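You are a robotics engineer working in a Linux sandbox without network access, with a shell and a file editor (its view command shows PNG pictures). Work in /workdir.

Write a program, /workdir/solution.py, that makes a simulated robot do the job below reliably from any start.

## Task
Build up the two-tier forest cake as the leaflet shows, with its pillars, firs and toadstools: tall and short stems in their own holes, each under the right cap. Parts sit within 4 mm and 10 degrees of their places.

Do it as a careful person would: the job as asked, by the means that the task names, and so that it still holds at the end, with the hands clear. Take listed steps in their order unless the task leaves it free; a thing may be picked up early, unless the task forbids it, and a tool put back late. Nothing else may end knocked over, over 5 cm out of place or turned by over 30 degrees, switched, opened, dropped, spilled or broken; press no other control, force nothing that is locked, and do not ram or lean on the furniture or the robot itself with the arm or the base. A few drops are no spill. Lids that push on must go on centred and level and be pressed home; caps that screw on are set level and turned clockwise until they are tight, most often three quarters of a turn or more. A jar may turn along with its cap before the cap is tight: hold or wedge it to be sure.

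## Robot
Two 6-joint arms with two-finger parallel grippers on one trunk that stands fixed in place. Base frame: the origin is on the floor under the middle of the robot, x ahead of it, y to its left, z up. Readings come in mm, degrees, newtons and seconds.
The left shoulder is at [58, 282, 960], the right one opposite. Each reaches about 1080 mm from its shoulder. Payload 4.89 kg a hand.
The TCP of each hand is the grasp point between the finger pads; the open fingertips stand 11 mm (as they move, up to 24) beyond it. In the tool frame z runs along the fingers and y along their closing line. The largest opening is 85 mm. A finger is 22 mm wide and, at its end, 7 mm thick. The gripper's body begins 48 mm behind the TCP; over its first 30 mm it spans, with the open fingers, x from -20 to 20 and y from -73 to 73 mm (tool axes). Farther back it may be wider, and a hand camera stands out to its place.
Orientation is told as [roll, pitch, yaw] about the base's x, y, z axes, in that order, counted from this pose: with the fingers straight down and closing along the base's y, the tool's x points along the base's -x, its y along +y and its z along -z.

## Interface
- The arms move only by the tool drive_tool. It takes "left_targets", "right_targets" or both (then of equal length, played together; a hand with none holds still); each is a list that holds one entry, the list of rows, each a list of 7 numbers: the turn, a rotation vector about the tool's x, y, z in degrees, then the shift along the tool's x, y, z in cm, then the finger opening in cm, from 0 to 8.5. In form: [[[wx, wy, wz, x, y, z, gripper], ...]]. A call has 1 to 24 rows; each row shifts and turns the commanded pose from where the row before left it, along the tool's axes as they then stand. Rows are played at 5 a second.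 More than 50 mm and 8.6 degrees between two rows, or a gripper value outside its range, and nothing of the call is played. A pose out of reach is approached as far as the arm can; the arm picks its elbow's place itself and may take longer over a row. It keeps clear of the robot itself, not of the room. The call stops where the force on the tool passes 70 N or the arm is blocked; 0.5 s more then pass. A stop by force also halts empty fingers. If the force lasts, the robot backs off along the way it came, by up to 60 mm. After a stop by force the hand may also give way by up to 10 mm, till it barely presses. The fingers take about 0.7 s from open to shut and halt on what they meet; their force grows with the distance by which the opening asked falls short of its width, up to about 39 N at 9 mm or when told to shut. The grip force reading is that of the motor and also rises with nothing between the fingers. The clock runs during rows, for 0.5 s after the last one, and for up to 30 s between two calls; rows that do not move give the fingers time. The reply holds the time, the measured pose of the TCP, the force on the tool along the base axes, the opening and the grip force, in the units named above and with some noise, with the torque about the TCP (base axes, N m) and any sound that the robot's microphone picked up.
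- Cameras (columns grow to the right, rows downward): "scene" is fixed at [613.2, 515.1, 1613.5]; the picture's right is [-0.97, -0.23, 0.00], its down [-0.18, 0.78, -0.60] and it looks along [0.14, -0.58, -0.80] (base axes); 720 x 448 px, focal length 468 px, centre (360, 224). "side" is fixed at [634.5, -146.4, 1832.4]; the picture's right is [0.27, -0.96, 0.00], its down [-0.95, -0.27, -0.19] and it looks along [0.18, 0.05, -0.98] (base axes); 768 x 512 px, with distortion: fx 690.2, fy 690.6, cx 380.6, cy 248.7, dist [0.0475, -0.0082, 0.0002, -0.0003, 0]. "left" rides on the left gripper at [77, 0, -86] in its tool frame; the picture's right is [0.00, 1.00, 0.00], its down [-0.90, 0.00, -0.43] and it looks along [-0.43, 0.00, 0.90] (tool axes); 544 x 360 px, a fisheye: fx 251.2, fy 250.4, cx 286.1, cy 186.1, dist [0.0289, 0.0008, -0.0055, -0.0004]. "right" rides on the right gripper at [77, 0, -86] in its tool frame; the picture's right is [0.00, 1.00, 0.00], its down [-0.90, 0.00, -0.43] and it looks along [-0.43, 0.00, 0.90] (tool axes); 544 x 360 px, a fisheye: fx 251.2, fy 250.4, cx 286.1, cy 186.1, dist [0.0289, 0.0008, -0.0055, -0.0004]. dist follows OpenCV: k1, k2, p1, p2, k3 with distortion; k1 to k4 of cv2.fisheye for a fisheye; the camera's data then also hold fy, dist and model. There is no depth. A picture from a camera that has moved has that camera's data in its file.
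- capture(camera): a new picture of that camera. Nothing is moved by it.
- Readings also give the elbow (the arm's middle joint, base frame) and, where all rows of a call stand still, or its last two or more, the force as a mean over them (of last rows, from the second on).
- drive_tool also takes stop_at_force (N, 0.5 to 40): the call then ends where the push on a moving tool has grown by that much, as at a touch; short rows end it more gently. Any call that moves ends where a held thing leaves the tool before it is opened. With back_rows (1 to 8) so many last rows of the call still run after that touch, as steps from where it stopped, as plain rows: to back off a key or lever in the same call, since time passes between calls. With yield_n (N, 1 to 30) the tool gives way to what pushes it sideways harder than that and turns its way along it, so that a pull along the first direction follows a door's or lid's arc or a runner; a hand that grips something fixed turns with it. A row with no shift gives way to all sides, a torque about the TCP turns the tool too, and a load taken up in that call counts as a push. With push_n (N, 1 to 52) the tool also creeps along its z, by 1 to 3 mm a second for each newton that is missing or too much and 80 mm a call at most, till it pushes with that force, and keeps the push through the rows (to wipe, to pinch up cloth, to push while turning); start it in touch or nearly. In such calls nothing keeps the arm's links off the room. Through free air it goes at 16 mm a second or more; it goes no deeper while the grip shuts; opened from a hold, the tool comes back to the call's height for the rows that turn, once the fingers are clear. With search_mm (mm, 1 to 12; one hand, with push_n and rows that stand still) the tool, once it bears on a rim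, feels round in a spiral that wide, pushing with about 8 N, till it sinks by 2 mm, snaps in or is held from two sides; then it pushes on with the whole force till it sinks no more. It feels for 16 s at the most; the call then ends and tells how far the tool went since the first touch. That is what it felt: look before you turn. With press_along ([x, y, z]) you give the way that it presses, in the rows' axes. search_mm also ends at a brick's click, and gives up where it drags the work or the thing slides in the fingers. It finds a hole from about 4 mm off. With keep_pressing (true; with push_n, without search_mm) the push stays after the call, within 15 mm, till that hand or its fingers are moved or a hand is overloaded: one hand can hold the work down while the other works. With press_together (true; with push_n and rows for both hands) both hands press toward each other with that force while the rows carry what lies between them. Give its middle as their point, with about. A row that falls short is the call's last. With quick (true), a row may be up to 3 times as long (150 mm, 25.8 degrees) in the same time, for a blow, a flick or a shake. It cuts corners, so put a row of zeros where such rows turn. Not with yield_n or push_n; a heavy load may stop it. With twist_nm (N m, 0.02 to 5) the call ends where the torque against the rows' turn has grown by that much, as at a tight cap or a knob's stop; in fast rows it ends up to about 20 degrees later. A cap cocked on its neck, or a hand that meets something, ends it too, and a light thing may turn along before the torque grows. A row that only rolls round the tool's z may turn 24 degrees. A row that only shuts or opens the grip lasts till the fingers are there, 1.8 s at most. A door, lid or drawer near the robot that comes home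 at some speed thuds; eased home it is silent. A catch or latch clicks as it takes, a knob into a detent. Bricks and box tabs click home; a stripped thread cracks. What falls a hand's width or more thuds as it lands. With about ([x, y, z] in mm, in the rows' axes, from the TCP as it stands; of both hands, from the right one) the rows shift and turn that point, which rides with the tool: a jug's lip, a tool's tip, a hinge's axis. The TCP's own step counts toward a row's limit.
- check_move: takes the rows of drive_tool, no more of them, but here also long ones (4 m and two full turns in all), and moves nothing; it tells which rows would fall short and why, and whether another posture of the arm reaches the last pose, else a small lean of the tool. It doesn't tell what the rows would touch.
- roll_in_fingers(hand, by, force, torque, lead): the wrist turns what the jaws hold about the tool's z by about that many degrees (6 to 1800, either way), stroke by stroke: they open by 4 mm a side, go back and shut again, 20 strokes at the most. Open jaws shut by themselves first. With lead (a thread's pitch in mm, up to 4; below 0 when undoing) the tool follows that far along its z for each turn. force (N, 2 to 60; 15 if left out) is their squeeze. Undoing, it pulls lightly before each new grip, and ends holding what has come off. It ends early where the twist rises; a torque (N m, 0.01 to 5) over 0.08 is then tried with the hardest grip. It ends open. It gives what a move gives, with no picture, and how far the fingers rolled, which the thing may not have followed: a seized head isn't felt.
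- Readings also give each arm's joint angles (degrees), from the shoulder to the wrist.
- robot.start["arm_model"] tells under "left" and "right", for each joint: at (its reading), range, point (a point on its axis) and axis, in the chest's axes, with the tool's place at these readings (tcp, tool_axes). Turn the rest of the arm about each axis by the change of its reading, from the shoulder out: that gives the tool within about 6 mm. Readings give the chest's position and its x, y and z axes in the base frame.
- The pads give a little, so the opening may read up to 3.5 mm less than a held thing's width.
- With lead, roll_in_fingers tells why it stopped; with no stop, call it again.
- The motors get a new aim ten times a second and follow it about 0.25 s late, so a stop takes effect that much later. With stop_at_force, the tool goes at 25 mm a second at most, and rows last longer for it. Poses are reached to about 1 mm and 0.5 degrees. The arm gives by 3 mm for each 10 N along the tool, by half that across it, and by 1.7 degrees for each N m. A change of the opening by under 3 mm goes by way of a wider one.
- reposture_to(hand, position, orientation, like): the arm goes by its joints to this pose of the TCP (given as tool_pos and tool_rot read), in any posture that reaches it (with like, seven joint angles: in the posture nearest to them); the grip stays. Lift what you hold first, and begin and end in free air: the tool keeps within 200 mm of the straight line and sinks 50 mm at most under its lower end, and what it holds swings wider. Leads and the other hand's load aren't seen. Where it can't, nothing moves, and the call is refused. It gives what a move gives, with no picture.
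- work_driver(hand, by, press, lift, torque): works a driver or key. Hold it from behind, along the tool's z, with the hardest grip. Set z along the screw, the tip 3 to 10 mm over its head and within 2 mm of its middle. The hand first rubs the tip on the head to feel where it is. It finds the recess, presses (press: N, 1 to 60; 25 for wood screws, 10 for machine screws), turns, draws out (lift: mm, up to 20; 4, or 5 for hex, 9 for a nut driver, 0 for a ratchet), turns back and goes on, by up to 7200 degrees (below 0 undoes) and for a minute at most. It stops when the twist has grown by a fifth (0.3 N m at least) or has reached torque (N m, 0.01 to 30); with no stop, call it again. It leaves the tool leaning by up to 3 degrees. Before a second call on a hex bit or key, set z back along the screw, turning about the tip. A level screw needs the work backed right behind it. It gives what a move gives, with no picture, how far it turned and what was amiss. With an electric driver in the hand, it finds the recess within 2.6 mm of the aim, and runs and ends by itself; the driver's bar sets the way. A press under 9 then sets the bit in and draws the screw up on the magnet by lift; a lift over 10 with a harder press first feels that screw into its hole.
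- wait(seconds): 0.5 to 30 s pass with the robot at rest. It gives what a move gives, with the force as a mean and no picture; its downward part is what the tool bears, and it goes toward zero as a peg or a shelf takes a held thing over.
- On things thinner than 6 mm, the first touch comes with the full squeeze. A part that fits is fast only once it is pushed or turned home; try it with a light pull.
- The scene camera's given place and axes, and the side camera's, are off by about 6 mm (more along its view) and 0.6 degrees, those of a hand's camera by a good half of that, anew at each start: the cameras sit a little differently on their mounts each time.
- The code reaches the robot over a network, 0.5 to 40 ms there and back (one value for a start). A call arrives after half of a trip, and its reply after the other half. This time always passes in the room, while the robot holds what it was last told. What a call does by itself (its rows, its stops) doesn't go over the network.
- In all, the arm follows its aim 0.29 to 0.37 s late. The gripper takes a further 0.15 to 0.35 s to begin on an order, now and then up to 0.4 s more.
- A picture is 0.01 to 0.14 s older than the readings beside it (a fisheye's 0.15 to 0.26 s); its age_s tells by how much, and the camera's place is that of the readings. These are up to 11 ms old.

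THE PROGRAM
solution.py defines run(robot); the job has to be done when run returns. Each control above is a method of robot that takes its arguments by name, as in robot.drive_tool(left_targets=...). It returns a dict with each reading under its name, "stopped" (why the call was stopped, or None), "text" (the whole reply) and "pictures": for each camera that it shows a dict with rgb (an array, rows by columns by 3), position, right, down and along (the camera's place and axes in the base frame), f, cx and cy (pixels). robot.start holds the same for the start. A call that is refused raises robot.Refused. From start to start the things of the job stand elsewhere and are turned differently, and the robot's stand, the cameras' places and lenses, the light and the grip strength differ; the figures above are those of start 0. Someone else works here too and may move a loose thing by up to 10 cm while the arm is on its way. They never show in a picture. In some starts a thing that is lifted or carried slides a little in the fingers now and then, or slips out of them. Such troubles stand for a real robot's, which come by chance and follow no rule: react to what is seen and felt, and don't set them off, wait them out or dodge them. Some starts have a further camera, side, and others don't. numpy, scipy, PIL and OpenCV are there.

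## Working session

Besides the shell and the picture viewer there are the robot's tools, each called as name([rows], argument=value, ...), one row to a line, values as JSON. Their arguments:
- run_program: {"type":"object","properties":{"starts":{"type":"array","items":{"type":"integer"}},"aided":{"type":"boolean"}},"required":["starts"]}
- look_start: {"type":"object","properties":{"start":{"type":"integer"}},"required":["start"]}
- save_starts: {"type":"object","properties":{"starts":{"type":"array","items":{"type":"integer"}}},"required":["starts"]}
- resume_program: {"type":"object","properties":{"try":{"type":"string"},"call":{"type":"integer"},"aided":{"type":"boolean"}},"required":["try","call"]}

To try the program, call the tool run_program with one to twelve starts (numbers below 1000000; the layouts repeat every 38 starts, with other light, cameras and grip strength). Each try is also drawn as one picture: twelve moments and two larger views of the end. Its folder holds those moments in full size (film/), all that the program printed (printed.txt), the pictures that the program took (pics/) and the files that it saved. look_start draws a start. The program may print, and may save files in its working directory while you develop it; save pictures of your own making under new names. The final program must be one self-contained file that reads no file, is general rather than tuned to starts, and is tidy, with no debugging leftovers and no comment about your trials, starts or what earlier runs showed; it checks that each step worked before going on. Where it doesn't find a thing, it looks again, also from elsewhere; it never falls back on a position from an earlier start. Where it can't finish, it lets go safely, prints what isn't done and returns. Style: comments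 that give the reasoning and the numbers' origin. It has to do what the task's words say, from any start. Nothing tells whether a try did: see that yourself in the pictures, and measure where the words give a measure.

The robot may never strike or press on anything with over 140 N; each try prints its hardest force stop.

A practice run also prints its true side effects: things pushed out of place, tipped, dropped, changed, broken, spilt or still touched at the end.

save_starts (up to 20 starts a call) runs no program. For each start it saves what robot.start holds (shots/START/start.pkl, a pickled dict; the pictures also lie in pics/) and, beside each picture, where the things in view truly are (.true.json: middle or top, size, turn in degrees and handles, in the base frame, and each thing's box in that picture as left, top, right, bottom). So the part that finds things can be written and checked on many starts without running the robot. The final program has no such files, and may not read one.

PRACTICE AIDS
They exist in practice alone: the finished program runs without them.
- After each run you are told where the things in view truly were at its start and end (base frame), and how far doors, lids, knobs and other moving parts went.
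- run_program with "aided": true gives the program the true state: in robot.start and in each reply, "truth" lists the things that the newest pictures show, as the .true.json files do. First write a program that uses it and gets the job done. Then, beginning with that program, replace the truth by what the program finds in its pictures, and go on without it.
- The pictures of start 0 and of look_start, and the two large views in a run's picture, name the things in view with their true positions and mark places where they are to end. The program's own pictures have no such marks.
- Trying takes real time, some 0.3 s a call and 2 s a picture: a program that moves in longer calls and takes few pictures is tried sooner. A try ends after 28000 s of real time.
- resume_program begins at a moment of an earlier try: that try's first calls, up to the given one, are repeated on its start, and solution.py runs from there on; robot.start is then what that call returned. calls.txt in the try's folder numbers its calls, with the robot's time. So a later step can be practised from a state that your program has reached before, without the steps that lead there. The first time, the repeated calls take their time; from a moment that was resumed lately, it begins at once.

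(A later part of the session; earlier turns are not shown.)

```bash
cd /workdir && cat src/p1_base.py src/p2_arm.py
```

```text
"""Builds the two-tier forest cake of the leaflet.

Both hand cameras are first calibrated on the holes of the cake.  Then every part goes the same way:
it is found, a grip is planned that has room at both ends of the trip, it is picked up, its seat in
the fingers is measured with both hand cameras, it is lowered into its place by touch, and it is
looked at there.  Lengths are in mm, angles in degrees, places in the robot's base frame.
"""
import collections
import functools
import itertools

import cv2
import numpy as np
from scipy.ndimage import gaussian_filter1d, grey_dilation, map_coordinates, maximum_filter1d
from scipy.optimize import least_squares
from scipy.spatial import cKDTree
from scipy.spatial.transform import Rotation, Slerp

# ---------------------------------------------------------------------------------------------
# The kit.  Sizes were measured in rectified close-up pictures and by touch.
# ---------------------------------------------------------------------------------------------
UP = np.array([0.0, 0.0, 1.0])
TABLE = 740.0
BOARD_TOP, BOARD_RADIUS = TABLE + 15.8, 150.0
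CAKE_TOP, CAKE_RADIUS = TABLE + 80.9, 102.0
RACK_TOP = TABLE + 28.0
TRAYS = {"rack": ((100.0, 100.0), RACK_TOP), "slate": ((95.0, 65.0), TABLE + 8.0)}     # half sizes, top
PEG = 12.0                  # length of the peg under a stem, a fir or the tier
PIN = 8.0                   # length of the pin on a stem, which a cap takes in
PILLAR_DEPTH = 63.0         # how far a pillar sinks into the cake
SMALL_HOLE, WIDE_HOLE = 4.6, 8.8    # radii
SQUARE = 28.0 * np.array([[1, 1, 0], [1, -1, 0], [-1, 1, 0], [-1, -1, 0.0]])      # of the pillars, and of the tier's pegs


def dome(radius, height):
    """Outline of a cap; all three kinds are this one shape, scaled."""
    return np.array([(0, 0.935), (0.1, 0.975), (0.3, 1), (0.47, 0.99), (0.67, 0.89), (0.89, 0.58), (0.96, 0.3), (1, 0.02)]) * (height, radius)


# Every part is round: its outline as (height over its foot, radius).
PEG_OUTLINE = [(0, 2.0), (3.5, 3.8), (PEG, 3.9)]
OUTLINE = {kind: np.array(rows, float) for kind, rows in {
    "pillar": [(0, 7.8), (115, 7.8)],
    "short": PEG_OUTLINE + [(12.01, 7.3), (18, 7.7), (34, 6.2), (34.01, 4), (39, 4), (42, 2.2)],
    "tall": PEG_OUTLINE + [(12.01, 8.2), (17.5, 8.8), (57, 6.3), (57.01, 4), (62, 4), (65, 2.2)],
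    "fir": PEG_OUTLINE + [(12.01, 6.5), (24.5, 6), (24.51, 14.4), (31.4, 14.5), (43.4, 10.3), (43.41, 12.4),
                          (58.3, 6.5), (58.31, 8.9), (78.7, 0.5)],
    "red": dome(20.8, 20.7),
    "yellow": dome(15.5, 22.0),
    "brown": dome(17.5, 20.3),
    "cake": [(0, BOARD_RADIUS), (BOARD_TOP - TABLE, BOARD_RADIUS), (BOARD_TOP - TABLE + 0.01, CAKE_RADIUS),
             (CAKE_TOP - TABLE, CAKE_RADIUS)],
    "tier": [(12.5, 62.8), (15.5, 62.8), (15.51, 48.3), (57.8, 47.7), (57.81, 7.8), (94, 7.8), (94.01, 4), (99, 4), (102, 2.2)],
    "peg": PEG_OUTLINE,     # under the tier
}.items()}
CAPS = ("red", "yellow", "brown")
RACK_KINDS, SLATE_KINDS = ("pillar", "tall", "short", "fir"), CAPS + ("tier",)


def polar(radius, angle, z):
    return np.array([radius * np.cos(np.radians(angle)), radius * np.sin(np.radians(angle)), z])


class Seat:
    """The place of one part: its foot in the cake's frame, how deep it goes in, and the seats it rests on."""

    def __init__(self, kind, mouth, bases=()):
        self.kind, self.mouth, self.bases = kind, np.array(mouth, float), bases
        self.depth = PILLAR_DEPTH if kind == "pillar" else PIN if kind in CAPS else PEG
        self.foot = self.mouth - self.depth * UP

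    def capped(self, colour):
        return Seat(colour, self.foot + OUTLINE[self.kind][-1, 0] * UP, [self])


# The leaflet's steps 2 to 7, with the places of its view from above (x to the right, y toward the
# pillars).  Within a step, a place that the others would wall in comes first.
PILLARS = [Seat("pillar", corner + [0, 30, CAKE_TOP]) for corner in SQUARE]
STEMS = [Seat("short", polar(128, 230, BOARD_TOP)),
         Seat("short", polar(81, 248, CAKE_TOP)), Seat("short", polar(81, 292, CAKE_TOP)),
         Seat("tall", polar(81, 204, CAKE_TOP)), Seat("tall", polar(81, 336, CAKE_TOP))]
FIRS = [Seat("fir", polar(128, angle, BOARD_TOP)) for angle in (162, 194, 322, 358)]
TIER = Seat("tier", [0, 30, PILLARS[0].foot[2] + OUTLINE["pillar"][-1, 0]], PILLARS)
STEPS = [PILLARS, STEMS, [stem.capped(colour) for stem, colour in zip(STEMS, ("brown", "yellow", "brown", "red", "yellow"))],
         FIRS, [TIER], [TIER.capped("red")]]
SEATS = [seat for step in STEPS for seat in step]
STOCK = collections.Counter(seat.kind for seat in SEATS)
RACK_MOUTHS = np.array([(x, y, RACK_TOP) for x in (-75, -25, 25, 75) for y in (-75, -25, 25, 75)])


def hole_radius(kind):
    return WIDE_HOLE if kind == "pillar" else SMALL_HOLE


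def rack_depth(kind):
    return 24.0 if kind == "pillar" else PEG


CAKE_HOLES = [(seat.mouth, hole_radius(seat.kind)) for seat in PILLARS + STEMS + FIRS]


class Trouble(Exception):
    """A step did not work out; the message says what was seen or felt."""


class Stuck(Exception):
    """The job cannot be finished."""


# ---------------------------------------------------------------------------------------------
# Geometry
# ---------------------------------------------------------------------------------------------
def norm(v):
    return np.linalg.norm(v, axis=-1)


def unit(v):
    return v / (norm(v)[..., None] + 1e-12)


def dot(a, b):
    return np.sum(a * b, axis=-1)


def turn(vector):
    """Matrix of a rotation vector (or of many)."""
    return Rotation.from_rotvec(np.array(vector, float), degrees=True).as_matrix()


def turn_vector(matrix):
    return Rotation.from_matrix(matrix).as_rotvec(degrees=True)


def angle_between(a, b):
    return np.degrees(np.arctan2(norm(np.cross(a, b)), dot(a, b)))


def swing(a, b):
    """The least rotation that takes direction a to direction b."""
    return turn(unit(np.cross(a, b)) * angle_between(a, b))


def across(axis):
    """Two directions at right angles to an axis and to each other."""
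    first = unit(np.cross(axis, UP if abs(axis[2]) < 0.9 else [1.0, 0.0, 0.0]))
    return first, np.cross(axis, first)


def heading(angle):
    angle = np.radians(angle)
    return np.stack([np.cos(angle), np.sin(angle), 0 * angle], -1)


def bearing(v):
    return np.degrees(np.arctan2(v[..., 1], v[..., 0]))


def wrap(angle, period=360.0):
    return (angle + period / 2) % period - period / 2


def tool_axes(roll, pitch, yaw):
    """The tool's axes (columns) for an orientation as the robot tells it."""
    angles = np.stack(np.broadcast_arrays(roll, pitch, yaw), -1).astype(float)
    return Rotation.from_euler("xyz", angles, degrees=True).as_matrix() @ np.diag([-1.0, 1.0, -1.0])


def combinations(*ranges):
    """Every combination of the ranges' values, as one flat array for each range."""
    return [grid.ravel().astype(float) for grid in np.meshgrid(*ranges, indexing="ij")]


def on_table(pose, points):
    """Base-frame places of points of a flat-lying body whose pose is (x, y, yaw)."""
    return np.asarray(points, float) @ turn(UP * pose[2]).T + [pose[0], pose[1], 0.0]


def boxes_block(boxes, origin, axes, eye, points):
    """Which lines from an eye to points pass through boxes (x0, x1, y0, y1, z0, z1) of some frame."""
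    start, way = (eye - origin) @ axes, (points - eye) @ axes + 1e-9
    crossings = (boxes.reshape(-1, 3, 2) - start[:, None]) / way[:, None, :, None]
    first, last = crossings.min(axis=3).max(axis=2), crossings.max(axis=3).min(axis=2)
    return np.any(np.maximum(first, 0.0) < np.minimum(last, 1.0), axis=1)


class Part:
    """A round part: the middle of its foot, and its axis from foot to top."""

    def __init__(self, kind, foot, axis=UP):
        self.kind, self.foot, self.axis = kind, np.array(foot, float), np.array(axis, float)
        self.outline = OUTLINE[kind]
        self.length = self.outline[-1, 0]
        self.score = 0.0    # how well the pictures bore this pose out, 0 to 1

    def at(self, height):
        return self.foot + np.multiply.outer(height, self.axis)

    def radius(self, height):
        return np.interp(height, *self.outline.T, left=-1.0, right=-1.0)

    def moved(self, rotation, shift):
        return Part(self.kind, rotation @ self.foot + shift, rotation @ self.axis)

    def rings(self, spacing=4.0, count=12):
        """Rings of points all over the surface."""
        heights = np.union1d(self.outline[:, 0], np.arange(self.outline[0, 0], self.length, spacing))
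        spokes = heading(np.arange(count) * 360.0 / count)[:, :2] @ np.array(across(self.axis))
        return self.at(heights)[:, None] + self.radius(heights)[:, None, None] * spokes

    def blocks(self, eye, points):
        """Which lines from an eye to points pass through the part.  Each stretch of the outline is a
        cone, inside which a quadratic in the line's parameter is negative."""
        start, way = eye - self.foot, points - eye
        height, rise = start @ self.axis, (way @ self.axis)[:, None] + 1e-9
        start, way = start - height * self.axis, way - rise * self.axis
        heights, radii = self.outline.T
        slope = np.diff(radii) / np.diff(heights)
        crossings = (heights - height) / rise
        first = np.maximum(np.minimum(crossings[:, :-1], crossings[:, 1:]), 0.0)
        last = np.minimum(np.maximum(crossings[:, :-1], crossings[:, 1:]), 1.0)
        radius, growth = radii[:-1] + slope * (height - heights[:-1]), slope * rise
        a, b = dot(way, way)[:, None] - growth ** 2, (way @ start)[:, None] - radius * growth
        t = np.stack([first, last, np.clip(-b / (a + 1e-12), first, last)])
        return np.any(((a * t + 2 * b) * t + start @ start < radius ** 2) & (first < last), axis=(0, 2))

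    def edges(self, eye, spacing=2.0):
        """Points on the edges that an eye sees of the part, and the edges' directions."""
        height = (eye - self.foot) @ self.axis
        toward = eye - self.at(height)
        front = unit(toward + 1e-6 * across(self.axis)[0])
        side = np.cross(self.axis, front)
        closed = np.vstack([[self.outline[0, 0], 0], self.outline, [self.length, 0]])
        runs = np.diff(closed, axis=0)
        lengths, slants = norm(runs), unit(runs)
        facing = slants[:, ::-1] * [-1, 1]      # each stretch's normal, along the axis and outward

        # On the flanks, where the surface runs along the line of sight.
        stretch = np.repeat(np.arange(len(runs)), np.round(lengths / spacing).astype(int))
        share = (np.arange(len(stretch)) - np.searchsorted(stretch, stretch) + 0.5) / np.bincount(stretch)[stretch]
        flank = closed[stretch] + share[:, None] * runs[stretch]
        cosine = dot(flank - [height, 0], facing[stretch]) / (facing[stretch, 1] * norm(toward) + 1e-9)
        keep = np.tile(np.flatnonzero(abs(cosine) < 1), 2)
        flank_angle = np.arccos(cosine[keep]) * np.repeat([1, -1], len(keep) // 2)

        # On the rims: all round where they are sharp, else where only one of their faces is seen.
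        counts = np.ceil(2 * np.pi * self.outline[:, 1] / spacing).astype(int)
        rim = np.repeat(np.arange(len(counts)), counts)
        rim_angle = 2 * np.pi * (np.arange(len(rim)) - np.searchsorted(rim, rim)) / counts[rim]
        sight = np.stack([height + 0 * rim, norm(toward) * np.cos(rim_angle)], -1) - self.outline[rim]
        lower, upper = facing[rim], facing[rim + 1]
        edge = (dot(lower, upper) < 0.7) | (dot(sight, lower) * dot(sight, upper) < 0)

        angle = np.r_[flank_angle, rim_angle[edge]][:, None]
        spokes = np.cos(angle) * front + np.sin(angle) * side
        points, normals = (v[:, :1] * self.axis + v[:, 1:] * spokes for v in (
            np.vstack([flank[keep], self.outline[rim[edge]]]), np.vstack([facing[stretch[keep]], unit(lower + upper)[edge]])))
        directions = np.cross(self.axis, spokes)
        directions[:len(keep)] = np.cross(normals, directions)[:len(keep)]
        seen = ~self.blocks(eye, self.foot + points + 0.3 * normals)
        return self.foot + points[seen], directions[seen]

    def overlaps(self, other):
        mine, theirs = (np.linspace(part.outline[0, 0], part.length, 12) for part in (self, other))
        return np.any(norm(self.at(mine)[:, None] - other.at(theirs)) < 0.6 * (self.radius(mine)[:, None] + other.radius(theirs)))

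    @property
    def middle(self):
        return self.at(self.length / 2)

    @property
    def lean(self):
        return angle_between(self.axis, UP)


class Tier(Part):
    """The small tier once its pegs are known.  A side of their square runs along spoke."""

    def __init__(self, foot, axis, spoke):
        super().__init__("tier", foot, axis)
        self.spoke = unit(spoke - dot(spoke, axis) * axis)

    def moved(self, rotation, shift):
        return Tier(rotation @ self.foot + shift, rotation @ self.axis, rotation @ self.spoke)

    def edges(self, eye, spacing=6.0):
        """The pegs' edges get many more points than their length, since only they show the turn."""
        feet = self.foot + SQUARE[:, :2] @ [self.spoke, np.cross(self.axis, self.spoke)]
        points, directions = map(np.vstack, zip(*[Part("peg", foot, self.axis).edges(eye, 0.8) for foot in feet]))
        seen = ~self.blocks(eye, points - 0.3 * self.axis)
        return [np.vstack(pair) for pair in zip(super().edges(eye, spacing), (points[seen], directions[seen]))]


class Tray:
    """The rack or the slate: a flat box on the table."""

    def __init__(self, kind, pose):
        self.kind, self.pose = kind, np.array(pose, float)
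        self.half, self.top = TRAYS[kind]
        self.middle, self.axis = np.array([*self.pose[:2], self.top]), UP
        self.score = 0.0

    def moved(self, rotation, shift):
        return Tray(self.kind, [*(rotation @ self.middle + shift)[:2], self.pose[2] + bearing(rotation[:, 0])])

    def blocks(self, eye, points):
        box = np.r_[np.outer(self.half, [-1, 1]).ravel(), TABLE - self.top, -0.5]
        return boxes_block(box, self.middle, turn(UP * self.pose[2]), eye, points)

    def edges(self, eye, spacing=6.0):
        """Points on the rim of its top, and the rim's direction."""
        corners = on_table(self.pose, [[x * self.half[0], y * self.half[1], self.top]
                                       for x, y in ((1, 1), (-1, 1), (-1, -1), (1, -1), (1, 1))])
        sides = [np.linspace(a, b, int(norm(b - a) / spacing)) for a, b in zip(corners, corners[1:])]
        return np.vstack([side[1:-1] for side in sides]), unit(np.vstack([side[2:] - side[1:-1] for side in sides]))
# ---------------------------------------------------------------------------------------------
# The arms
# ---------------------------------------------------------------------------------------------
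FULL_OPENING = 85.0
PAD_HALF = 11.0
CAMERA = np.array([77.0, 0.0, -86.0])   # in the tool frame
CAMERA_AXES = turn([0.0, -25.6, 0.0]) @ turn([0.0, 0.0, 90.0])     # its right, down and along
LINK_RADIUS = 50.0


def fingertip(opening):
    """How far the fingertips stand beyond the TCP: they swing on links of 57 mm."""
    return 24.3 - 57.0 + np.sqrt(57.0 ** 2 - (opening / 2 - 5.0) ** 2)


def hand_boxes(opening):
    """The hand as boxes (x0, x1, y0, y1, z0, z1) in the tool frame, from its outline as the other
    hand's camera sees it.  The first four are the fingers."""
    tip, inner = fingertip(opening), opening / 2
    finger = [(11, inner, inner + 7, tip - 9, tip), (11, inner, inner + 14, tip - 42, tip - 9),
              (14, inner, inner + 32, tip - 56, tip - 42), (19, inner - 4, min(inner + 44, 76), tip - 75, tip - 56)]
    boxes = [(-x, x, *sorted((side * y0, side * y1)), z0, z1) for x, y0, y1, z0, z1 in finger for side in (1, -1)]
    return np.array(boxes + [(-20, 20, -74, 74, -100, min(tip - 75, -50)),   # palm and knuckles
                             (-38, 38, -38, 38, -200, -100),                 # body
                             (38, 101, -17, 17, -125, -84),                  # camera and its bracket
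                             (-55, -33, -18, 18, -130, -84)], float)         # box on the body's back


def box_points(box, spacing):
    """Points on a box's faces."""
    ranges = [np.linspace(low, high, int(np.ceil((high - low) / spacing)) + 1) for low, high in box.reshape(3, 2)]
    points = np.stack(combinations(*ranges), -1)
    return points[np.any((points == box[::2]) | (points == box[1::2]), axis=1)]


@functools.lru_cache(maxsize=None)
def hand_points(opening):
    """Points on the fingers (which may come close to a surface below them), and on the rest."""
    boxes = hand_boxes(opening)
    return (np.vstack([box_points(box, 7.5) for box in boxes[:4]]),
            np.vstack([box_points(box, 20.0 if k == 9 else 13.0) for k, box in enumerate(boxes[4:], 4)]))


class Arm:
    """One arm: its kinematics, its newest readings and its plain moves."""

    def __init__(self, robot, side, both):
        self.robot, self.side, self.both = robot, side, both
        self.sign = 1.0 if side == "left" else -1.0
        model = robot.start["arm_model"][side]
        point, axis = np.array(model["point"]), np.array(model["axis"])
        self.base = point[0] + robot.start["chest position"]
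        self.limits = np.delete(np.array(model["range"]), 2, axis=0)    # the third entry is no joint

        def in_plane(a, b):
            return norm(np.cross(a - b, axis[1]))

        self.upper, self.fore = in_plane(point[3], point[1]), in_plane(point[4], point[3])
        self.offset = abs(dot(point[5] - point[0], axis[1]))
        self.wrist = abs(dot(point[6] - point[5], axis[5]))
        self.hand = abs(dot(model["tcp"] - point[5], axis[6]))
        self.mount = np.zeros(6)    # the camera's shift and turn from its given place, in its own axes
        self.tint = None            # the table's colour as the camera shows it
        self.setbacks = collections.Counter()   # how often each style of grip has come to nothing
        self.held = None            # the part in the fingers, in the tool frame
        self.origin = None          # where that was taken from
        self.taken = None           # and in which tool pose
        self.read(robot.start)
        self.grip = min(self.opening, FULL_OPENING)

    def read(self, reply):
        self.p = np.array(reply[self.side + "_tool_pos"], float)
        self.R = tool_axes(*reply[self.side + "_tool_rot"])
        self.force = np.array(reply[self.side + "_force"], float)
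        self.opening = reply[self.side + "_opening"]

    def joints(self, p, R):
        """Joint angles for tool poses (elbow up, as the arm stands), and the degrees that are left
        to the nearest joint's end; these are negative for a pose out of reach."""
        z = R[..., 2]
        wrist = p - self.hand * z - self.base
        swivel = bearing(wrist) + self.sign * np.degrees(np.arcsin(np.minimum(self.offset / norm(wrist[..., :2]), 1)))
        ahead, sideways = heading(swivel), heading(swivel + 90)
        link = unit(np.cross(z, sideways))
        end = wrist - self.wrist * link
        out, height = dot(end, ahead), end[..., 2]
        cosine = (out ** 2 + height ** 2 - self.upper ** 2 - self.fore ** 2) / (2 * self.upper * self.fore)
        bend = np.arccos(np.clip(cosine, -1, 1))
        lift = np.arctan2(out, height) - np.arctan2(self.fore * np.sin(bend), self.upper + self.fore * np.cos(bend))
        pitch = lift + bend + np.pi / 2 - np.arctan2(dot(link, ahead), link[..., 2])
        lean = np.pi / 2 + self.sign * np.arcsin(np.clip(dot(z, sideways), -1, 1))
        roll = -self.sign * np.arctan2(dot(np.cross(-link, R[..., 0]), z), dot(-link, R[..., 0]))
        q = np.stack([-self.sign * swivel, *np.degrees([lift, bend, pitch, lean, roll])], -1)
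        q = self.limits.mean(axis=1) + wrap(q - self.limits.mean(axis=1))
        slack = np.minimum(q - self.limits[:, 0], self.limits[:, 1] - q)
        # A nearly straight elbow gains hardly any reach, so its last degrees count for little.
        slack[..., 2] -= 10.0
        # The elbow's housing stands out by 200 mm.  It meets the robot's mast 128 mm from its middle,
        # and comes about 3.5 mm nearer for each degree.
        housing = self.base + self.upper * np.sin(lift)[..., None] * ahead - self.sign * 200.0 * sideways
        return q, np.minimum(slack.min(axis=-1), (norm(housing[..., :2]) - 140.0) / 3.5)

    def chain(self, q):
        """For joint angles: the TCP, the tool's axes, and the middles of a row of balls that covers the
        arm's links.  Each link's housing begins a little before its corner."""
        swivel = -self.sign * q[..., 0]
        ahead, sideways = heading(swivel), heading(swivel + 90)

        def direction(angle):
            angle = np.radians(angle)[..., None]
            return np.sin(angle) * ahead + np.cos(angle) * UP

        elbow = self.base + self.upper * direction(q[..., 1])
        end = elbow + self.fore * direction(q[..., 1] + q[..., 2])
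        slant = q[..., 1] + q[..., 2] - q[..., 3] + 90
        link = direction(slant)
        inner = end - self.sign * self.offset * sideways
        wrist = inner + self.wrist * link
        lean, roll = np.radians(q[..., 4:5] - 90), -self.sign * np.radians(q[..., 5:6])
        z = np.cos(lean) * direction(slant + 90) + self.sign * np.sin(lean) * sideways
        x = -np.cos(roll) * link - np.sin(roll) * np.cross(z, link)
        p = wrist + self.hand * z
        corners = [elbow, end, inner, wrist, p - 200 * z]
        links = [np.linspace(a - 25 * unit(b - a), b, count) for a, b, count in zip(corners, corners[1:], (15, 5, 4, 4))]
        return p, np.stack([x, np.cross(z, x), z], -1), np.moveaxis(np.concatenate(links), 0, -2)

    def body(self, p, R, opening):
        """For tool poses: points on the fingers, points on the rest of the hand, and the links' balls."""
        fingers, rest = (points @ np.swapaxes(R, -1, -2) + p[..., None, :] for points in hand_points(round(opening)))
        return fingers, rest, self.chain(self.joints(p, R)[0])[2]

    def cloud(self, p, R):
        """The same as points all over the hand and what it holds, and the links' balls."""
        *points, balls = self.body(p, R, self.opening)
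        if self.held:
            points.append(self.held.rings(8.0, 8).reshape(-1, 3) @ np.swapaxes(R, -1, -2) + p[..., None, :])
        return np.concatenate(points, axis=-2), balls

    def load(self):
        """The held part, in the base frame."""
        return self.held.moved(self.R, self.p)

    def hold(self, part):
        self.held = part.moved(self.R.T, -self.R.T @ self.p)

    def follow(self, poses, rest=0, **options):
        """Plays tool poses, one row each, then rows that stand still.  Rows are steps, and they are
        counted from the measured pose, so that no error adds up.  Returns why it stopped, or None."""
        rows, p, R = [], self.p, self.R
        for goal, axes in poses:
            rows.append([*turn_vector(R.T @ axes), *(R.T @ (goal - p) / 10), self.grip / 10])
            p, R = goal, axes
        rows = np.array(rows + [[0, 0, 0, 0, 0, 0, self.grip / 10]] * rest).tolist()
        for first in range(0, len(rows), 24):
            try:
                reply = self.robot.drive_tool(**{self.side + "_targets": [rows[first:first + 24]]}, **options)
            except self.robot.Refused as refusal:
                raise Trouble(f"a move was refused: {refusal}") from refusal
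            for arm in self.both:
                arm.read(reply)
            if reply["stopped"]:
                return reply["stopped"]
        return None

    def move(self, p, R=None, step=40.0, rest=0, **options):
        """Moves in a straight line."""
        R = self.R if R is None else R
        spin = turn_vector(R @ self.R.T)
        count = int(max(norm(p - self.p) / step, norm(spin) / 7.5)) + 1
        return self.follow([(self.p + (p - self.p) * t, turn(spin * t) @ self.R)
                            for t in np.arange(1, count + 1) / count], rest, **options)

    def settle(self, p, R, within=0.45, tries=4):
        """The joints stick by about a millimetre: asks for the rest of the way till the pose is met."""
        for _ in range(tries):
            if norm(p - self.p) < within and norm(turn_vector(R @ self.R.T)) < 0.3:
                break
            self.move(p, R)

        """Opens or shuts; the fingers begin up to 0.75 s late and need up to 0.7 s."""
        self.grip = float(np.clip(opening, 0.0, FULL_OPENING))
        self.follow([], rest=4)

    def look(self):
        """A picture from this hand.  It is up to 0.26 s old, so the arm first stands still."""
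        self.follow([], rest=1)
        view = View(self.robot.capture(camera=self.side)["pictures"][self.side], self.mount, self.tint)
        view.hide_hand(self)
        return view
```

```bash
cd /workdir && cat src/p3_view.py src/p4_bench.py
```

```text
# ---------------------------------------------------------------------------------------------
# Pictures
# ---------------------------------------------------------------------------------------------
# Colours as brightness, green over red and green over blue (logarithms, counted from the table's
# colour), and how far each strays with the shade; read off the parts in close-up pictures.
COLOURS = {name: np.array(rows) for name, rows in {
    "board": [(-0.29, 0.25, 0.32), (0.6, 0.08, 0.10)],
    "rack": [(-0.22, -0.14, 0.07), (0.4, 0.05, 0.07)],
    "slate": [(-0.57, 0.11, -0.22), (0.4, 0.06, 0.06)],
    "fir": [(-0.79, 0.34, 0.11), (0.4, 0.12, 0.09)],
    "red": [(-0.20, -0.47, -0.16), (0.5, 0.20, 0.10)],
    "yellow": [(-0.10, -0.07, 0.41), (0.5, 0.08, 0.14)],
    "brown": [(-0.33, -0.165, -0.03), (0.35, 0.06, 0.07)],
    "cream": [(0.0, 0.03, -0.02), (0.6, 0.08, 0.12)],       # the table, and the flank of an upright stem
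    "white": [(0.2, 0.08, -0.13), (0.5, 0.09, 0.11)],       # the same flank when it faces the light
}.items()}


class View:
    """A picture with its camera."""

    def __init__(self, picture, mount=np.zeros(6), tint=None):
        self.picture = picture
        self.tint = tint    # the table's colour as this camera shows it
        self.rgb = picture["rgb"].astype(np.float32)
        self.grey = self.rgb.mean(axis=2)
        # Logarithms make an edge as strong in shadow as in light; the 12 keeps the grain of black down.
        self.log = np.log(cv2.GaussianBlur(self.rgb, (0, 0), 0.7) + 12.0)
        self.free = np.ones(self.grey.shape, np.uint8)      # 1 where the picture shows the scene
        if picture.get("model") == "fisheye":
            rows, columns = np.indices(self.grey.shape)
            self.free[np.hypot(columns - picture["cx"], rows - picture["cy"]) > 1.1 * picture["f"]] = 0
        left, _, right = np.linalg.svd(np.stack([picture[k] for k in ("right", "down", "along")], 1))
        self.given_axes = left @ right
        self.remount(mount)
        self.hands = []     # (boxes, place, axes) of the hands, which may hide things
        self.load = None    # and a part that one of them holds
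        self.maps = {}

    def retint(self, tint):
        self.tint, self.maps = tint, {}

    def remount(self, mount):
        self.eye = self.picture["position"] + self.given_axes @ mount[:3]
        self.axes = self.given_axes @ turn(mount[3:])

    def project(self, points):
        """Pixel (column, row) of base-frame points."""
        camera = self.picture
        x, y, z = np.moveaxis((points - self.eye) @ self.axes, -1, 0)
        if camera.get("model") == "fisheye":
            radius = np.hypot(x, y) + 1e-9
            angle = np.arctan2(radius, z)
            scale = angle * np.polyval([*camera["dist"][::-1], 1.0], np.minimum(angle, 1.5) ** 2) / radius
        else:
            scale = 1 / np.maximum(z, 1.0)
            if "dist" in camera:    # the tangential terms stay far below a pixel
                scale = scale * np.polyval([*camera["dist"][1::-1], 1.0], np.minimum((x * x + y * y) * scale ** 2, 2))
        return np.stack([camera["cx"] + camera["f"] * x * scale,
                         camera["cy"] + camera.get("fy", camera["f"]) * y * scale], -1)

    @staticmethod
    def sample(image, pixels):
        """Values of an image at pixels of any array shape; 0 outside it."""
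        flat = pixels.reshape(-1, 2).astype(np.float32)
        padded = np.pad(flat, ((0, -len(flat) % 1024 or 1024), (0, 0))).reshape(-1, 1024, 2)    # remap wants a picture
        values = cv2.remap(image, padded, None, cv2.INTER_LINEAR)
        return values.reshape(-1, *image.shape[2:])[:len(flat)].reshape(pixels.shape[:-1] + image.shape[2:])

    def shows(self, pixels):
        return self.sample(self.free, pixels) > 0

    def likeness(self, name):
        """How well each pixel fits a colour, 0 to 1.  The cream parts are hardly told from the table
        by their colour, but what faces upward on them is whiter: "spot" marks such small patches."""
        if name not in self.maps:
            if name == "spot":
                raised = cv2.morphologyEx(self.log[..., 2], cv2.MORPH_TOPHAT, (disc(11, 1, 11) > 0.5).astype(np.uint8))
                bluer = (self.log[..., 2] - self.log[..., 0]) - np.float32(self.tint[2] - self.tint[0])
                self.maps[name] = np.clip(raised / 0.2 - 0.15, 0, 1) * np.clip(bluer / 0.08 - 0.9, 0, 1)
            else:
                colour = (self.log - self.tint) @ np.array([[1 / 3, -1, 0], [1 / 3, 1, 1], [1 / 3, 0, -1]])
                mean, spread = COLOURS[name]
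                self.maps[name] = np.exp(-0.5 * np.sum(((colour - mean) / spread) ** 2, axis=2)).astype(np.float32)
        return self.maps[name]

    def edge_field(self):
        """Each pixel's edge as a vector at twice its normal's angle, so that dark-to-light and
        light-to-dark count alike.  Faint edges reach nearly the same length, 1, as strong ones."""
        gx, gy = (cv2.Sobel(self.log, -1, *order, scale=1 / 8) for order in ((1, 0), (0, 1)))
        field = np.stack([dot(gx, gx) - dot(gy, gy), 2 * dot(gx, gy)], -1)
        strength = norm(field)
        floor = 4 * np.percentile(strength[self.free > 0], 30) + 1e-4       # keeps the grain down
        return (field / (cv2.dilate(strength, np.ones((3, 3), np.uint8)) + floor)[..., None]).astype(np.float32)

    def behind_hands(self, points):
        hidden = [boxes_block(boxes + np.array([-1, 1] * 3), p, R, self.eye, points) for boxes, p, R in self.hands]
        return np.any(hidden + ([self.load.blocks(self.eye, points)] if self.load else []), axis=0)

    def hide_hand(self, arm):
        """Marks where a hand covers the picture."""
        for box in hand_boxes(arm.opening)[:9 if norm(arm.p - self.eye) < 125 else None]:
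            points = box_points(box + 0.7 * np.array([-1, 1] * 3), 20.0) @ arm.R.T + arm.p
            points = points[(points - self.eye) @ self.axes[:, 2] > 5]
            if len(points) > 2:
                cv2.fillConvexPoly(self.free, cv2.convexHull(self.project(points).round().astype(np.int32)), 0)

    def flat(self, image, middle, half, size):
        """An image laid out on the level plane round a point, at size mm a cell (rows along x, columns
        along y), and where that is in sight."""
        x, y = [np.arange(-round(h / size), round(h / size) + 1) * size for h in np.broadcast_to(half, 2)]
        pixels = self.project(middle + np.stack(np.broadcast_arrays(x[:, None], y, 0.0), -1))
        return self.sample(image, pixels), self.shows(pixels)


def disc(radius, size, half):
    """A square of cells, half mm to each side, that holds 1 within a radius and 0 outside it."""
    steps = np.arange(-round(half / size), round(half / size) + 1) * size
    return np.clip((radius - np.hypot(steps[:, None], steps)) / size + 0.5, 0, 1).astype(np.float32)


def hole_map(view, middle, half, radius, size):
    """How much each cell of the plane round a point looks like the middle of a dark hole, -1 to 1."""
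    rim = round((radius + 3.0) / size) * size
    image, seen = view.flat(view.log.mean(axis=2), middle, round(half / size) * size + rim, size)
    template = 1 - disc(radius, size, rim)
    match = cv2.matchTemplate(image, template, cv2.TM_CCOEFF_NORMED)
    whole = cv2.matchTemplate(seen.astype(np.float32), np.ones_like(template), cv2.TM_CCORR) > 0.9 * template.size
    return np.where(whole, match, 0.0)


def find_hole(view, mouth, radius, search):
    """The middle of a hole's mouth within search mm of where it is expected, or None."""
    if unit(view.eye - mouth)[2] < 0.35:    # seen so flat that it is a slit
        return None
    match = hole_map(view, mouth, search, radius, 0.5)
    if match.max() < 0.7:
        return None
    mouth = mouth + [*(np.array(np.unravel_index(match.argmax(), match.shape)) - len(match) // 2) * 0.5, 0.0]
    # The rim is where it gets brighter fastest along each spoke; a circle is laid through that.
    spokes, steps = heading(np.arange(32) * 360 / 32), np.arange(radius - 2.2, radius + 2.2, 0.1)
    pixels = view.project(mouth + spokes[:, None] * steps[:, None])
    profiles = map_coordinates(view.grey, [pixels[..., 1], pixels[..., 0]], order=3, prefilter=False, mode="nearest")
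    rim = steps[gaussian_filter1d(profiles, 3, axis=1, order=1, mode="nearest").argmax(axis=1)]
    fit = least_squares(lambda c: spokes[:, :2] @ c[:2] + c[2] - rim, [0, 0, radius], loss="cauchy", f_scale=0.2)
    if np.median(abs(fit.fun)) > 0.3 or abs(fit.x[2] - radius) > 0.8:
        return None
    return mouth + [*fit.x[:2], 0.0]


def match_holes(views, holes, middle, search, yaws):
    """The pose (x, y, yaw) near middle at which a pattern of holes fits the views best, and how well."""
    extent = np.ceil(max(norm(mouth[:2]) for mouth, _ in holes)) + 1
    maps = {(z, radius): np.max([hole_map(view, np.array([*middle[:2], z]), extent + search, radius, 1.0)
                                 for view in views], axis=0).clip(0) ** 2
            for z, radius in {(mouth[2], radius) for mouth, radius in holes}}
    width, best = 2 * int(search) + 1, (-1.0, None)
    for yaw in yaws:
        total = 0
        for mouth, radius in holes:
            x, y = (on_table((0, 0, yaw), mouth)[:2] + extent).round().astype(int)
            total = total + maps[mouth[2], radius][x:x + width, y:y + width] / len(holes)
        if total.max() > best[0]:
            shift = np.array(np.unravel_index(total.argmax(), total.shape)) - int(search)
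            best = (total.max(), np.array([*(middle[:2] + shift), yaw]))
    return best[1], best[0]


def sight_holes(view, pose, holes, search):
    """Those of a body's holes that a view shows: their places on the body, and where they are seen."""
    found = [(mouth, find_hole(view, on_table(pose, mouth), radius, search)) for mouth, radius in holes]
    found = [pair for pair in found if pair[1] is not None]
    return np.array([pair[0] for pair in found]).reshape(-1, 3), np.array([pair[1] for pair in found]).reshape(-1, 3)


def fit_pose(pose, mouths, seen):
    """Moves a body's pose so that its holes lie where they were seen; the old pose counts a little,
    which settles what a single hole leaves open."""
    def misfit(x):
        return np.r_[(on_table(x, mouths) - seen)[:, :2].ravel(), 0.03 * (x - pose) * [1, 1, 3]]

    fit = least_squares(misfit, pose, loss="soft_l1", f_scale=0.4)
    return fit.x, norm(on_table(fit.x, mouths) - seen)


def calibrate(cake, shots):
    """Fits the cake's pose and the mounts of the hand cameras to the holes seen in shots, a list of
    (arm, view).  Returns the pose, and the typical misfit in pixels."""
    arms = list(dict.fromkeys(arm for arm, _ in shots))
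    for search in (9.0, 3.0):
        sightings = []
        for arm, view in shots:
            view.remount(arm.mount)
            mouths, seen = sight_holes(view, cake, CAKE_HOLES, search)
            sightings.append((arms.index(arm), view, mouths, view.project(seen)))
        count = sum(len(mouths) for _, _, mouths, _ in sightings)
        if count < 3 * len(shots):
            raise Trouble("too few of the cake's holes are in sight")

        def misfit(x):
            mounts, errors = x[3:].reshape(-1, 6), []
            for index, view, mouths, pixels in sightings:
                view.remount(mounts[index])
                errors.append((view.project(on_table(x[:3], mouths)) - pixels).ravel())
            # A mount is off by about 2 mm across its view, 5 along it and 0.25 degrees; a hole is seen to 0.4 pixels.
            return np.concatenate(errors + [(0.4 * mounts / [2, 2, 5, 0.25, 0.25, 0.25]).ravel()])

        fit = least_squares(misfit, np.concatenate([cake] + [arm.mount for arm in arms]), loss="soft_l1", f_scale=0.6)
        cake = fit.x[:3]
        for arm, mount in zip(arms, fit.x[3:].reshape(-1, 6)):
            arm.mount = mount
    for arm, view in shots:
        view.remount(arm.mount)
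    return cake, np.median(abs(fit.fun[:2 * count]))


# ---------------------------------------------------------------------------------------------
# What stands on the table
# ---------------------------------------------------------------------------------------------
CELL = 1.5
CORNER = np.array([450.0, -900.0])      # of the grid of heights, which covers what the arms reach
GRID = np.stack(np.indices((640, 1200)), -1) * CELL + CORNER
MARGINS = (1.5, 3.0, 4.5, 7.5, 12.0, 18.0)


def cells(points):
    index = ((points[..., :2] - CORNER) / CELL + 0.5).astype(np.int32)
    return index[..., 0].clip(0, GRID.shape[0] - 1), index[..., 1].clip(0, GRID.shape[1] - 1)


class Relief:
    """The height of everything on the table, widened by each of the margins.  The hand comes and
    goes straight up and down, so a pose is free if all of the hand is above the relief."""

    def __init__(self, heights):
        # How high the middle of a link's ball has to stay is worked out on cells 4 times as wide.
        coarse = heights.reshape(len(heights) // 4, 4, -1, 4).max(axis=(1, 3))
        aside = (4 * CELL * np.hypot(*np.indices((21, 21)) - 10) - 10.0).clip(0, LINK_RADIUS)
        self.for_balls = grey_dilation(coarse, footprint=aside < LINK_RADIUS,
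                                       structure=np.sqrt(LINK_RADIUS ** 2 - aside ** 2)).repeat(4, 0).repeat(4, 1)
        self.levels = []
        for step in np.diff(MARGINS, prepend=0.0):
            heights = cv2.dilate(heights, (disc(step, CELL, step) > 0.2).astype(np.uint8))
            self.levels.append(heights)

    def clearance(self, balls):
        return np.min(balls[..., 2] - self.for_balls[cells(balls)], axis=-1)

    def room(self, fingers, rest, balls):
        """How much room the arm has, from 0 (none) to 4.  The fingers, whose place is known best, get
        by with the smaller margins, and with none under their tips."""
        at_fingers, at_rest, clearance = cells(fingers), cells(rest), self.clearance(balls)
        return sum(np.all(fingers[..., 2] > self.levels[k][at_fingers], axis=-1) & (clearance > MARGINS[k + 2])
                   & np.all(rest[..., 2] > self.levels[k + 2][at_rest] + MARGINS[k + 2], axis=-1) for k in range(4))

    def lift(self, points, balls):
        """How far an arm has to rise to clear everything by the widest margin."""
        return np.maximum(np.max(self.levels[-1][cells(points)] - points[..., 2], axis=-1), -self.clearance(balls)) + MARGINS[-1]


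class Bench:
    """The things of the job, as far as they have been found."""

    def __init__(self):
        self.cake = None        # its pose: x, y, yaw
        self.trays = {}         # by kind
        self.table = np.outer([-1, 1], [np.inf, np.inf])        # its least and greatest x and y
        self.loose = []         # parts that are still to be built in
        self.built = {}         # the others, by their seat
        self.tried = collections.Counter()      # how often a part has been brought to each seat
        self.known = np.zeros(GRID.shape[:2], bool)     # where any of these things has stood
        self.last_seen = None   # where a part went missing
        self.surveyed = False

    def parts(self, without=()):
        return [part for part in self.loose + list(self.built.values()) if part not in without]

    def missing(self):
        return STOCK - collections.Counter(part.kind for part in self.parts())

    def open_holes(self):
        return [hole for hole, seat in zip(CAKE_HOLES, PILLARS + STEMS + FIRS) if seat not in self.built]

    def add(self, part):
        """Books a part as built in if it sits in a seat, else as loose.  At a seat's depth it can only be
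        in the hole or on the pin, whatever the pictures make of the last millimetres sideways.  What
        comes out the same after a second try is held to the task's own 4 mm and 10 degrees."""
        for seat in SEATS:
            foot = on_table(self.cake, seat.foot)
            aside, (height, lean) = norm((part.foot - foot)[:2]), (2.5, 8.0) if self.tried[seat] < 2 else (4.0, 10.0)
            if seat.kind == part.kind and aside < 8.0 and abs(part.foot[2] - foot[2]) < height and part.lean < lean:
                self.built[seat] = part if aside < 3.0 else Part(part.kind, foot)
                return
        self.loose.append(part)

    def remove(self, part):
        self.loose = [other for other in self.loose if other is not part]
        self.built = {seat: other for seat, other in self.built.items() if other is not part}

    def move_cake(self, pose):
        """What is built in goes along."""
        rotation = turn(UP * (pose[2] - self.cake[2]))
        shift = np.append(pose[:2], 0) - rotation @ np.append(self.cake[:2], 0)
        self.cake, self.built = pose, {seat: part.moved(rotation, shift) for seat, part in self.built.items()}

    def within_table(self, points, margin):
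        return np.all((points[..., :2] > self.table[0] + margin) & (points[..., :2] < self.table[1] - margin))

    def floor(self, points):
        """The height of the surface that a thing would rest on at these places."""
        x, y = points[..., 0], points[..., 1]
        height = np.full(x.shape, TABLE, np.float32)
        for tray in self.trays.values():
            c, s, _ = heading(tray.pose[2])
            u, v = x - tray.pose[0], y - tray.pose[1]
            height[(abs(c * u + s * v) < tray.half[0]) & (abs(c * v - s * u) < tray.half[1])] = tray.top
        if self.cake is not None:
            distance = np.hypot(x - self.cake[0], y - self.cake[1])
            height[distance < BOARD_RADIUS] = BOARD_TOP
            height[distance < CAKE_RADIUS] = CAKE_TOP
        return height

    def hidden(self, eye, points, without=()):
        """Which points something on the table hides from an eye."""
        hidden = np.zeros(len(points), bool)
        for part in self.parts(without) + [Part("cake", [*self.cake[:2], TABLE - 0.5])]:
            # Only a part near the lines of sight needs the full test.
            reach = np.hypot(part.length / 2, part.outline[:, 1].max())
            if len(points) and norm(np.cross(unit(points - eye), part.middle - eye)).min() < reach:
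                hidden |= part.blocks(eye, points)
        for tray in self.trays.values():
            hidden |= tray.blocks(eye, points)
        return hidden

    def relief(self, without=()):
        heights = self.floor(GRID)
        slices = [np.vstack(pair) for part in self.parts(without) for rings in [part.rings(3.0, 24)]
                  for pair in zip(rings, rings[1:])]
        layer = np.zeros_like(heights)
        for points in sorted(slices, key=lambda points: points[:, 2].max()):
            cv2.fillConvexPoly(layer, cv2.convexHull(np.stack(cells(points)[::-1], -1)), points[:, 2].max())
        heights = np.maximum(heights, layer)
        # Away from the job's things the table has not been looked at closely, so it counts as taken:
        # by boxes and the like, and behind the cake by the leaflet, which leans back and is 280 high.
        self.known |= heights > TABLE
        known = self.known.copy()
        for part in without:
            known[cells(part.rings())] = True
        distance = CELL * cv2.distanceTransform((~known).astype(np.uint8), cv2.DIST_L2, 5).clip(0, 1000)
        behind = GRID[..., 0].astype(np.float32) - (self.cake[0] + 185.0 if self.cake is not None else 900.0)
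        unknown = np.maximum(np.clip(2 * (distance - 90), 0, 65), np.clip(2 * np.minimum(behind, distance - 15), 0, 280))
        unknown[GRID[..., 0] < self.table[0, 0] - 15] = 0       # nothing stands in front of the table
        if not self.surveyed:
            unknown = np.maximum(unknown, 120.0)    # as high as a pillar in the rack
        return Relief(np.maximum(heights, TABLE + unknown).astype(np.float32))


# ---------------------------------------------------------------------------------------------
# Getting about
# ---------------------------------------------------------------------------------------------
ARM_GAP = 30.0      # kept between the two arms; the robot itself stops them at about 10
SLACK = 4.0         # degrees kept from the joints' ends
PARKING = np.array([480.0, 520.0, 1050.0])      # of the left hand: clear of the table and of all that the other arm does


class Rig:
    """The two arms over the bench.  One of them is parked, unless it comes to look at a part that the
    other holds.  It then leaves first, by the way it came, so that the arms never get entangled."""

    def __init__(self, robot):
        self.arms = []
        self.arms += [Arm(robot, side, self.arms) for side in ("left", "right")]
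        self.bench = Bench()
        self.visitor = None     # the arm that has come to look

    def other(self, arm):
        return self.arms[arm is self.arms[0]]

    def gap_to_other(self, arm):
        """A function that tells how near an arm in some tool poses comes to the other one, up to ARM_GAP.
        An arm that holds a part is about to go down and then up."""
        other, radii = self.other(arm), (0.0, LINK_RADIUS)
        rises = np.linspace(-80 if other.held.kind == "pillar" else -30, 50, 5) if other.held else np.zeros(1)
        trees = [cKDTree(points.reshape(-1, 3)) for points in other.cloud(other.p + np.outer(rises, UP), np.array([other.R] * len(rises)))]

        def gap(p, R):
            points, balls = arm.cloud(p, R)
            return np.min([tree.query(spots, distance_upper_bound=ARM_GAP + mine + theirs)[0].min(axis=-1) - mine - theirs
                           for spots, mine in zip((points[:, ::2], balls), radii) for tree, theirs in zip(trees, radii)],
                          axis=0).clip(None, ARM_GAP)

        return gap

    def route(self, arm, p, R, relief, least=ARM_GAP):
        """Poses that lead from above the arm's pose to above a goal and keep at least some gap to the
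        other arm, or None.  The joints turn evenly, so none runs into its end; the hand rises once, as
        far as it has to, and sinks once."""
        t, ends = np.linspace(0, 1, 90), np.array([arm.p, arm.p, p, p])
        outward, gap, best = (ends - arm.base) * [1, 1, 0], self.gap_to_other(arm), None
        for draw, tuck in ((0, 0), (0, 25), (90, 0), (180, 0), (180, 35)):
            # An outstretched arm cannot rise: it then bends its elbow on the way, or first draws the hand straight in.
            stops = ends - unit(outward) * np.minimum([0, draw, draw, 0], (norm(outward) - 550).clip(0))[:, None]
            q, ticks = arm.joints(stops, np.array([arm.R, arm.R, R, R]))[0], [0, draw / 1000, 1 - draw / 1000, 1]
            q = np.stack([np.interp(t, ticks, angles) for angles in q.T], -1)
            places, axes, _ = arm.chain(q + tuck * np.outer(np.sin(np.pi * t), [0, -0.5, 1, 0.5, 0, 0]))
            heights = np.maximum(places[:, 2] + relief.lift(*arm.cloud(places, axes)),
                                 np.linspace(arm.p[2], p[2], len(t)))
            heights = maximum_filter1d(heights, 3)
            places[:, 2] = np.minimum(np.maximum.accumulate(heights), np.maximum.accumulate(heights[::-1])[::-1])
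            if arm.joints(places, axes)[1].min() > 0:
                nearest = gap(np.vstack([np.linspace(arm.p, places[0], 4), places[::2], np.linspace(places[-1], p, 4)]),
                              np.concatenate([[arm.R] * 4, axes[::2], [R] * 4])).min()
                if nearest >= least:
                    best, least = (places, axes), nearest
                if nearest >= ARM_GAP:
                    break
        return best

    def drive(self, arm, p, R, relief, descend=True):
        """Takes a hand to a pose, or to the end of the route straight above it."""
        route = self.route(arm, p, R, relief, least=ARM_GAP / 3)
        if route is None:
            raise Trouble(f"the {arm.side} arm finds no way to {p.round()}")
        places, axes = route
        # Rows of at most 35 mm and 7.5 degrees; the robot rounds corners, which the margins allow for.
        rotations = Rotation.from_matrix(axes)
        turns = np.degrees((rotations[1:] * rotations[:-1].inv()).magnitude())
        clock = np.r_[0, np.cumsum(np.maximum(norm(np.diff(places, axis=0)) / 35, turns / 7.5) + 1e-6)]
        ticks = np.linspace(0, clock[-1], int(clock[-1]) + 2)[1:]
        rows = zip(np.stack([np.interp(ticks, clock, v) for v in places.T], -1), Slerp(clock, rotations)(ticks).as_matrix())
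        stop = (places[0, 2] - arm.p[2] > 2 and arm.move(places[0])) or arm.follow(rows)
        if not stop and descend and norm(arm.p - places[-1]) < 8 and places[-1, 2] - p[2] > 2:
            stop, places = arm.move(p, R), [p]
        if stop or norm(arm.p - places[-1]) > 8:
            raise Trouble(f"the {arm.side} arm did not get to its goal: {stop or 'it fell short'}")

    def park(self, arm):
        if self.visitor not in (None, arm):
            self.park(self.visitor)
        place = PARKING * [1, arm.sign, 1]
        if norm(arm.p - place) > 20:
            self.drive(arm, place, tool_axes(0, 0, 0), self.bench.relief())
        self.visitor = None

    def make_room(self, arm):
        """Gets ready for an arm to set out: the other is parked, or else this one sets out from its parking."""
        self.park(arm if self.other(arm).held else self.other(arm))

    def travel(self, arm, p, R, relief=None, descend=True):
        self.make_room(arm)
        self.visitor = arm if self.other(arm).held else None
        self.drive(arm, p, R, relief or self.bench.relief(), descend)

    def shoot(self, arm):
        """A picture from a hand where it stands, with the hands that may hide things in it."""
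        view = arm.look()
        view.hands = [(hand_boxes(a.opening)[:9 if a is arm else None], a.p, a.R) for a in self.arms]
        return view

    def vantage(self, arm, points, cost, distance, without, relief):
        """A tool pose from which the arm's camera sees points, or None.  cost rates the directions from
        the points to the camera; 1 weighs as much as a degree off the ideal direction."""
        other, target = self.other(arm), points.mean(axis=0)
        # The target shows above the picture's middle, away from the fingers, by the angle "raised".
        azimuth, elevation, twist, stretch, raised = combinations(
            np.arange(0, 360, 15), (-30, -15, 0, 15, 25, 35, 45, 60, 75, 89), np.arange(0, 360, 30), (1.0, 1.25, 1.55), (8, 24))
        outward = heading(azimuth) * np.cos(np.radians(elevation))[:, None] + np.outer(np.sin(np.radians(elevation)), UP)
        right = heading(azimuth + 90)
        aim = np.stack([right, np.cross(right, outward), -outward], -1)
        R = aim @ turn(np.outer(twist, UP)) @ turn(np.outer(raised, [-1, 0, 0])) @ CAMERA_AXES.T
        eyes = target + distance * stretch[:, None] * outward
        p = eyes - R @ CAMERA
        q, slack = arm.joints(p, R)
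        costs = (cost(outward) + 60 * (stretch - 1) + 0.06 * abs(q - arm.joints(arm.p, arm.R)[0]).max(axis=1)
                 + 0.5 * np.maximum(angle_between(R[..., 2], -UP) - 60, 0) + (0.1 if other.held else 0.6) * raised)
        order = np.flatnonzero(slack > 2 * SLACK)
        order = order[np.argsort(costs[order])]
        gap, best, unseen, blocked = self.gap_to_other(arm), (np.inf, None), {}, 0
        for batch in np.array_split(order, len(order) // 100 + 1):
            if not len(batch) or costs[batch[0]] > best[0] or blocked > 40:
                break
            batch = batch[relief.lift(*arm.cloud(p[batch], R[batch])) < 0]
            for k in batch[gap(p[batch], R[batch]) >= ARM_GAP] if len(batch) else []:
                key = tuple(eyes[k].round())
                if key not in unseen:
                    hidden = self.bench.hidden(eyes[k], points, without)
                    unseen[key] = np.mean(hidden | boxes_block(hand_boxes(other.opening), other.p, other.R, eyes[k], points))
                if costs[k] + 150 * unseen[key] < best[0]:
                    if self.route(arm, p[k], R[k], relief):
                        best = (costs[k] + 150 * unseen[key], (p[k], R[k]))
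                    else:
                        blocked += 1
        return best[1]

    def observe(self, arms, points, cost, distance=200.0, without=()):
        """A picture of points from the first of some arms whose camera gets to see them well."""
        relief = self.bench.relief()
        for arm in arms:
            self.make_room(arm)
            pose = self.vantage(arm, points, cost, distance, without, relief)
            if pose:
                self.travel(arm, *pose, relief)
                return self.shoot(arm)
        raise Trouble(f"no camera gets to see {points.mean(axis=0).round()}")


def looking_from(azimuth, elevation):
    """A cost for Rig.vantage that asks for one direction."""
    ideal = heading(azimuth) * np.cos(np.radians(elevation)) + UP * np.sin(np.radians(elevation))
    return lambda outward: angle_between(outward, ideal)
```

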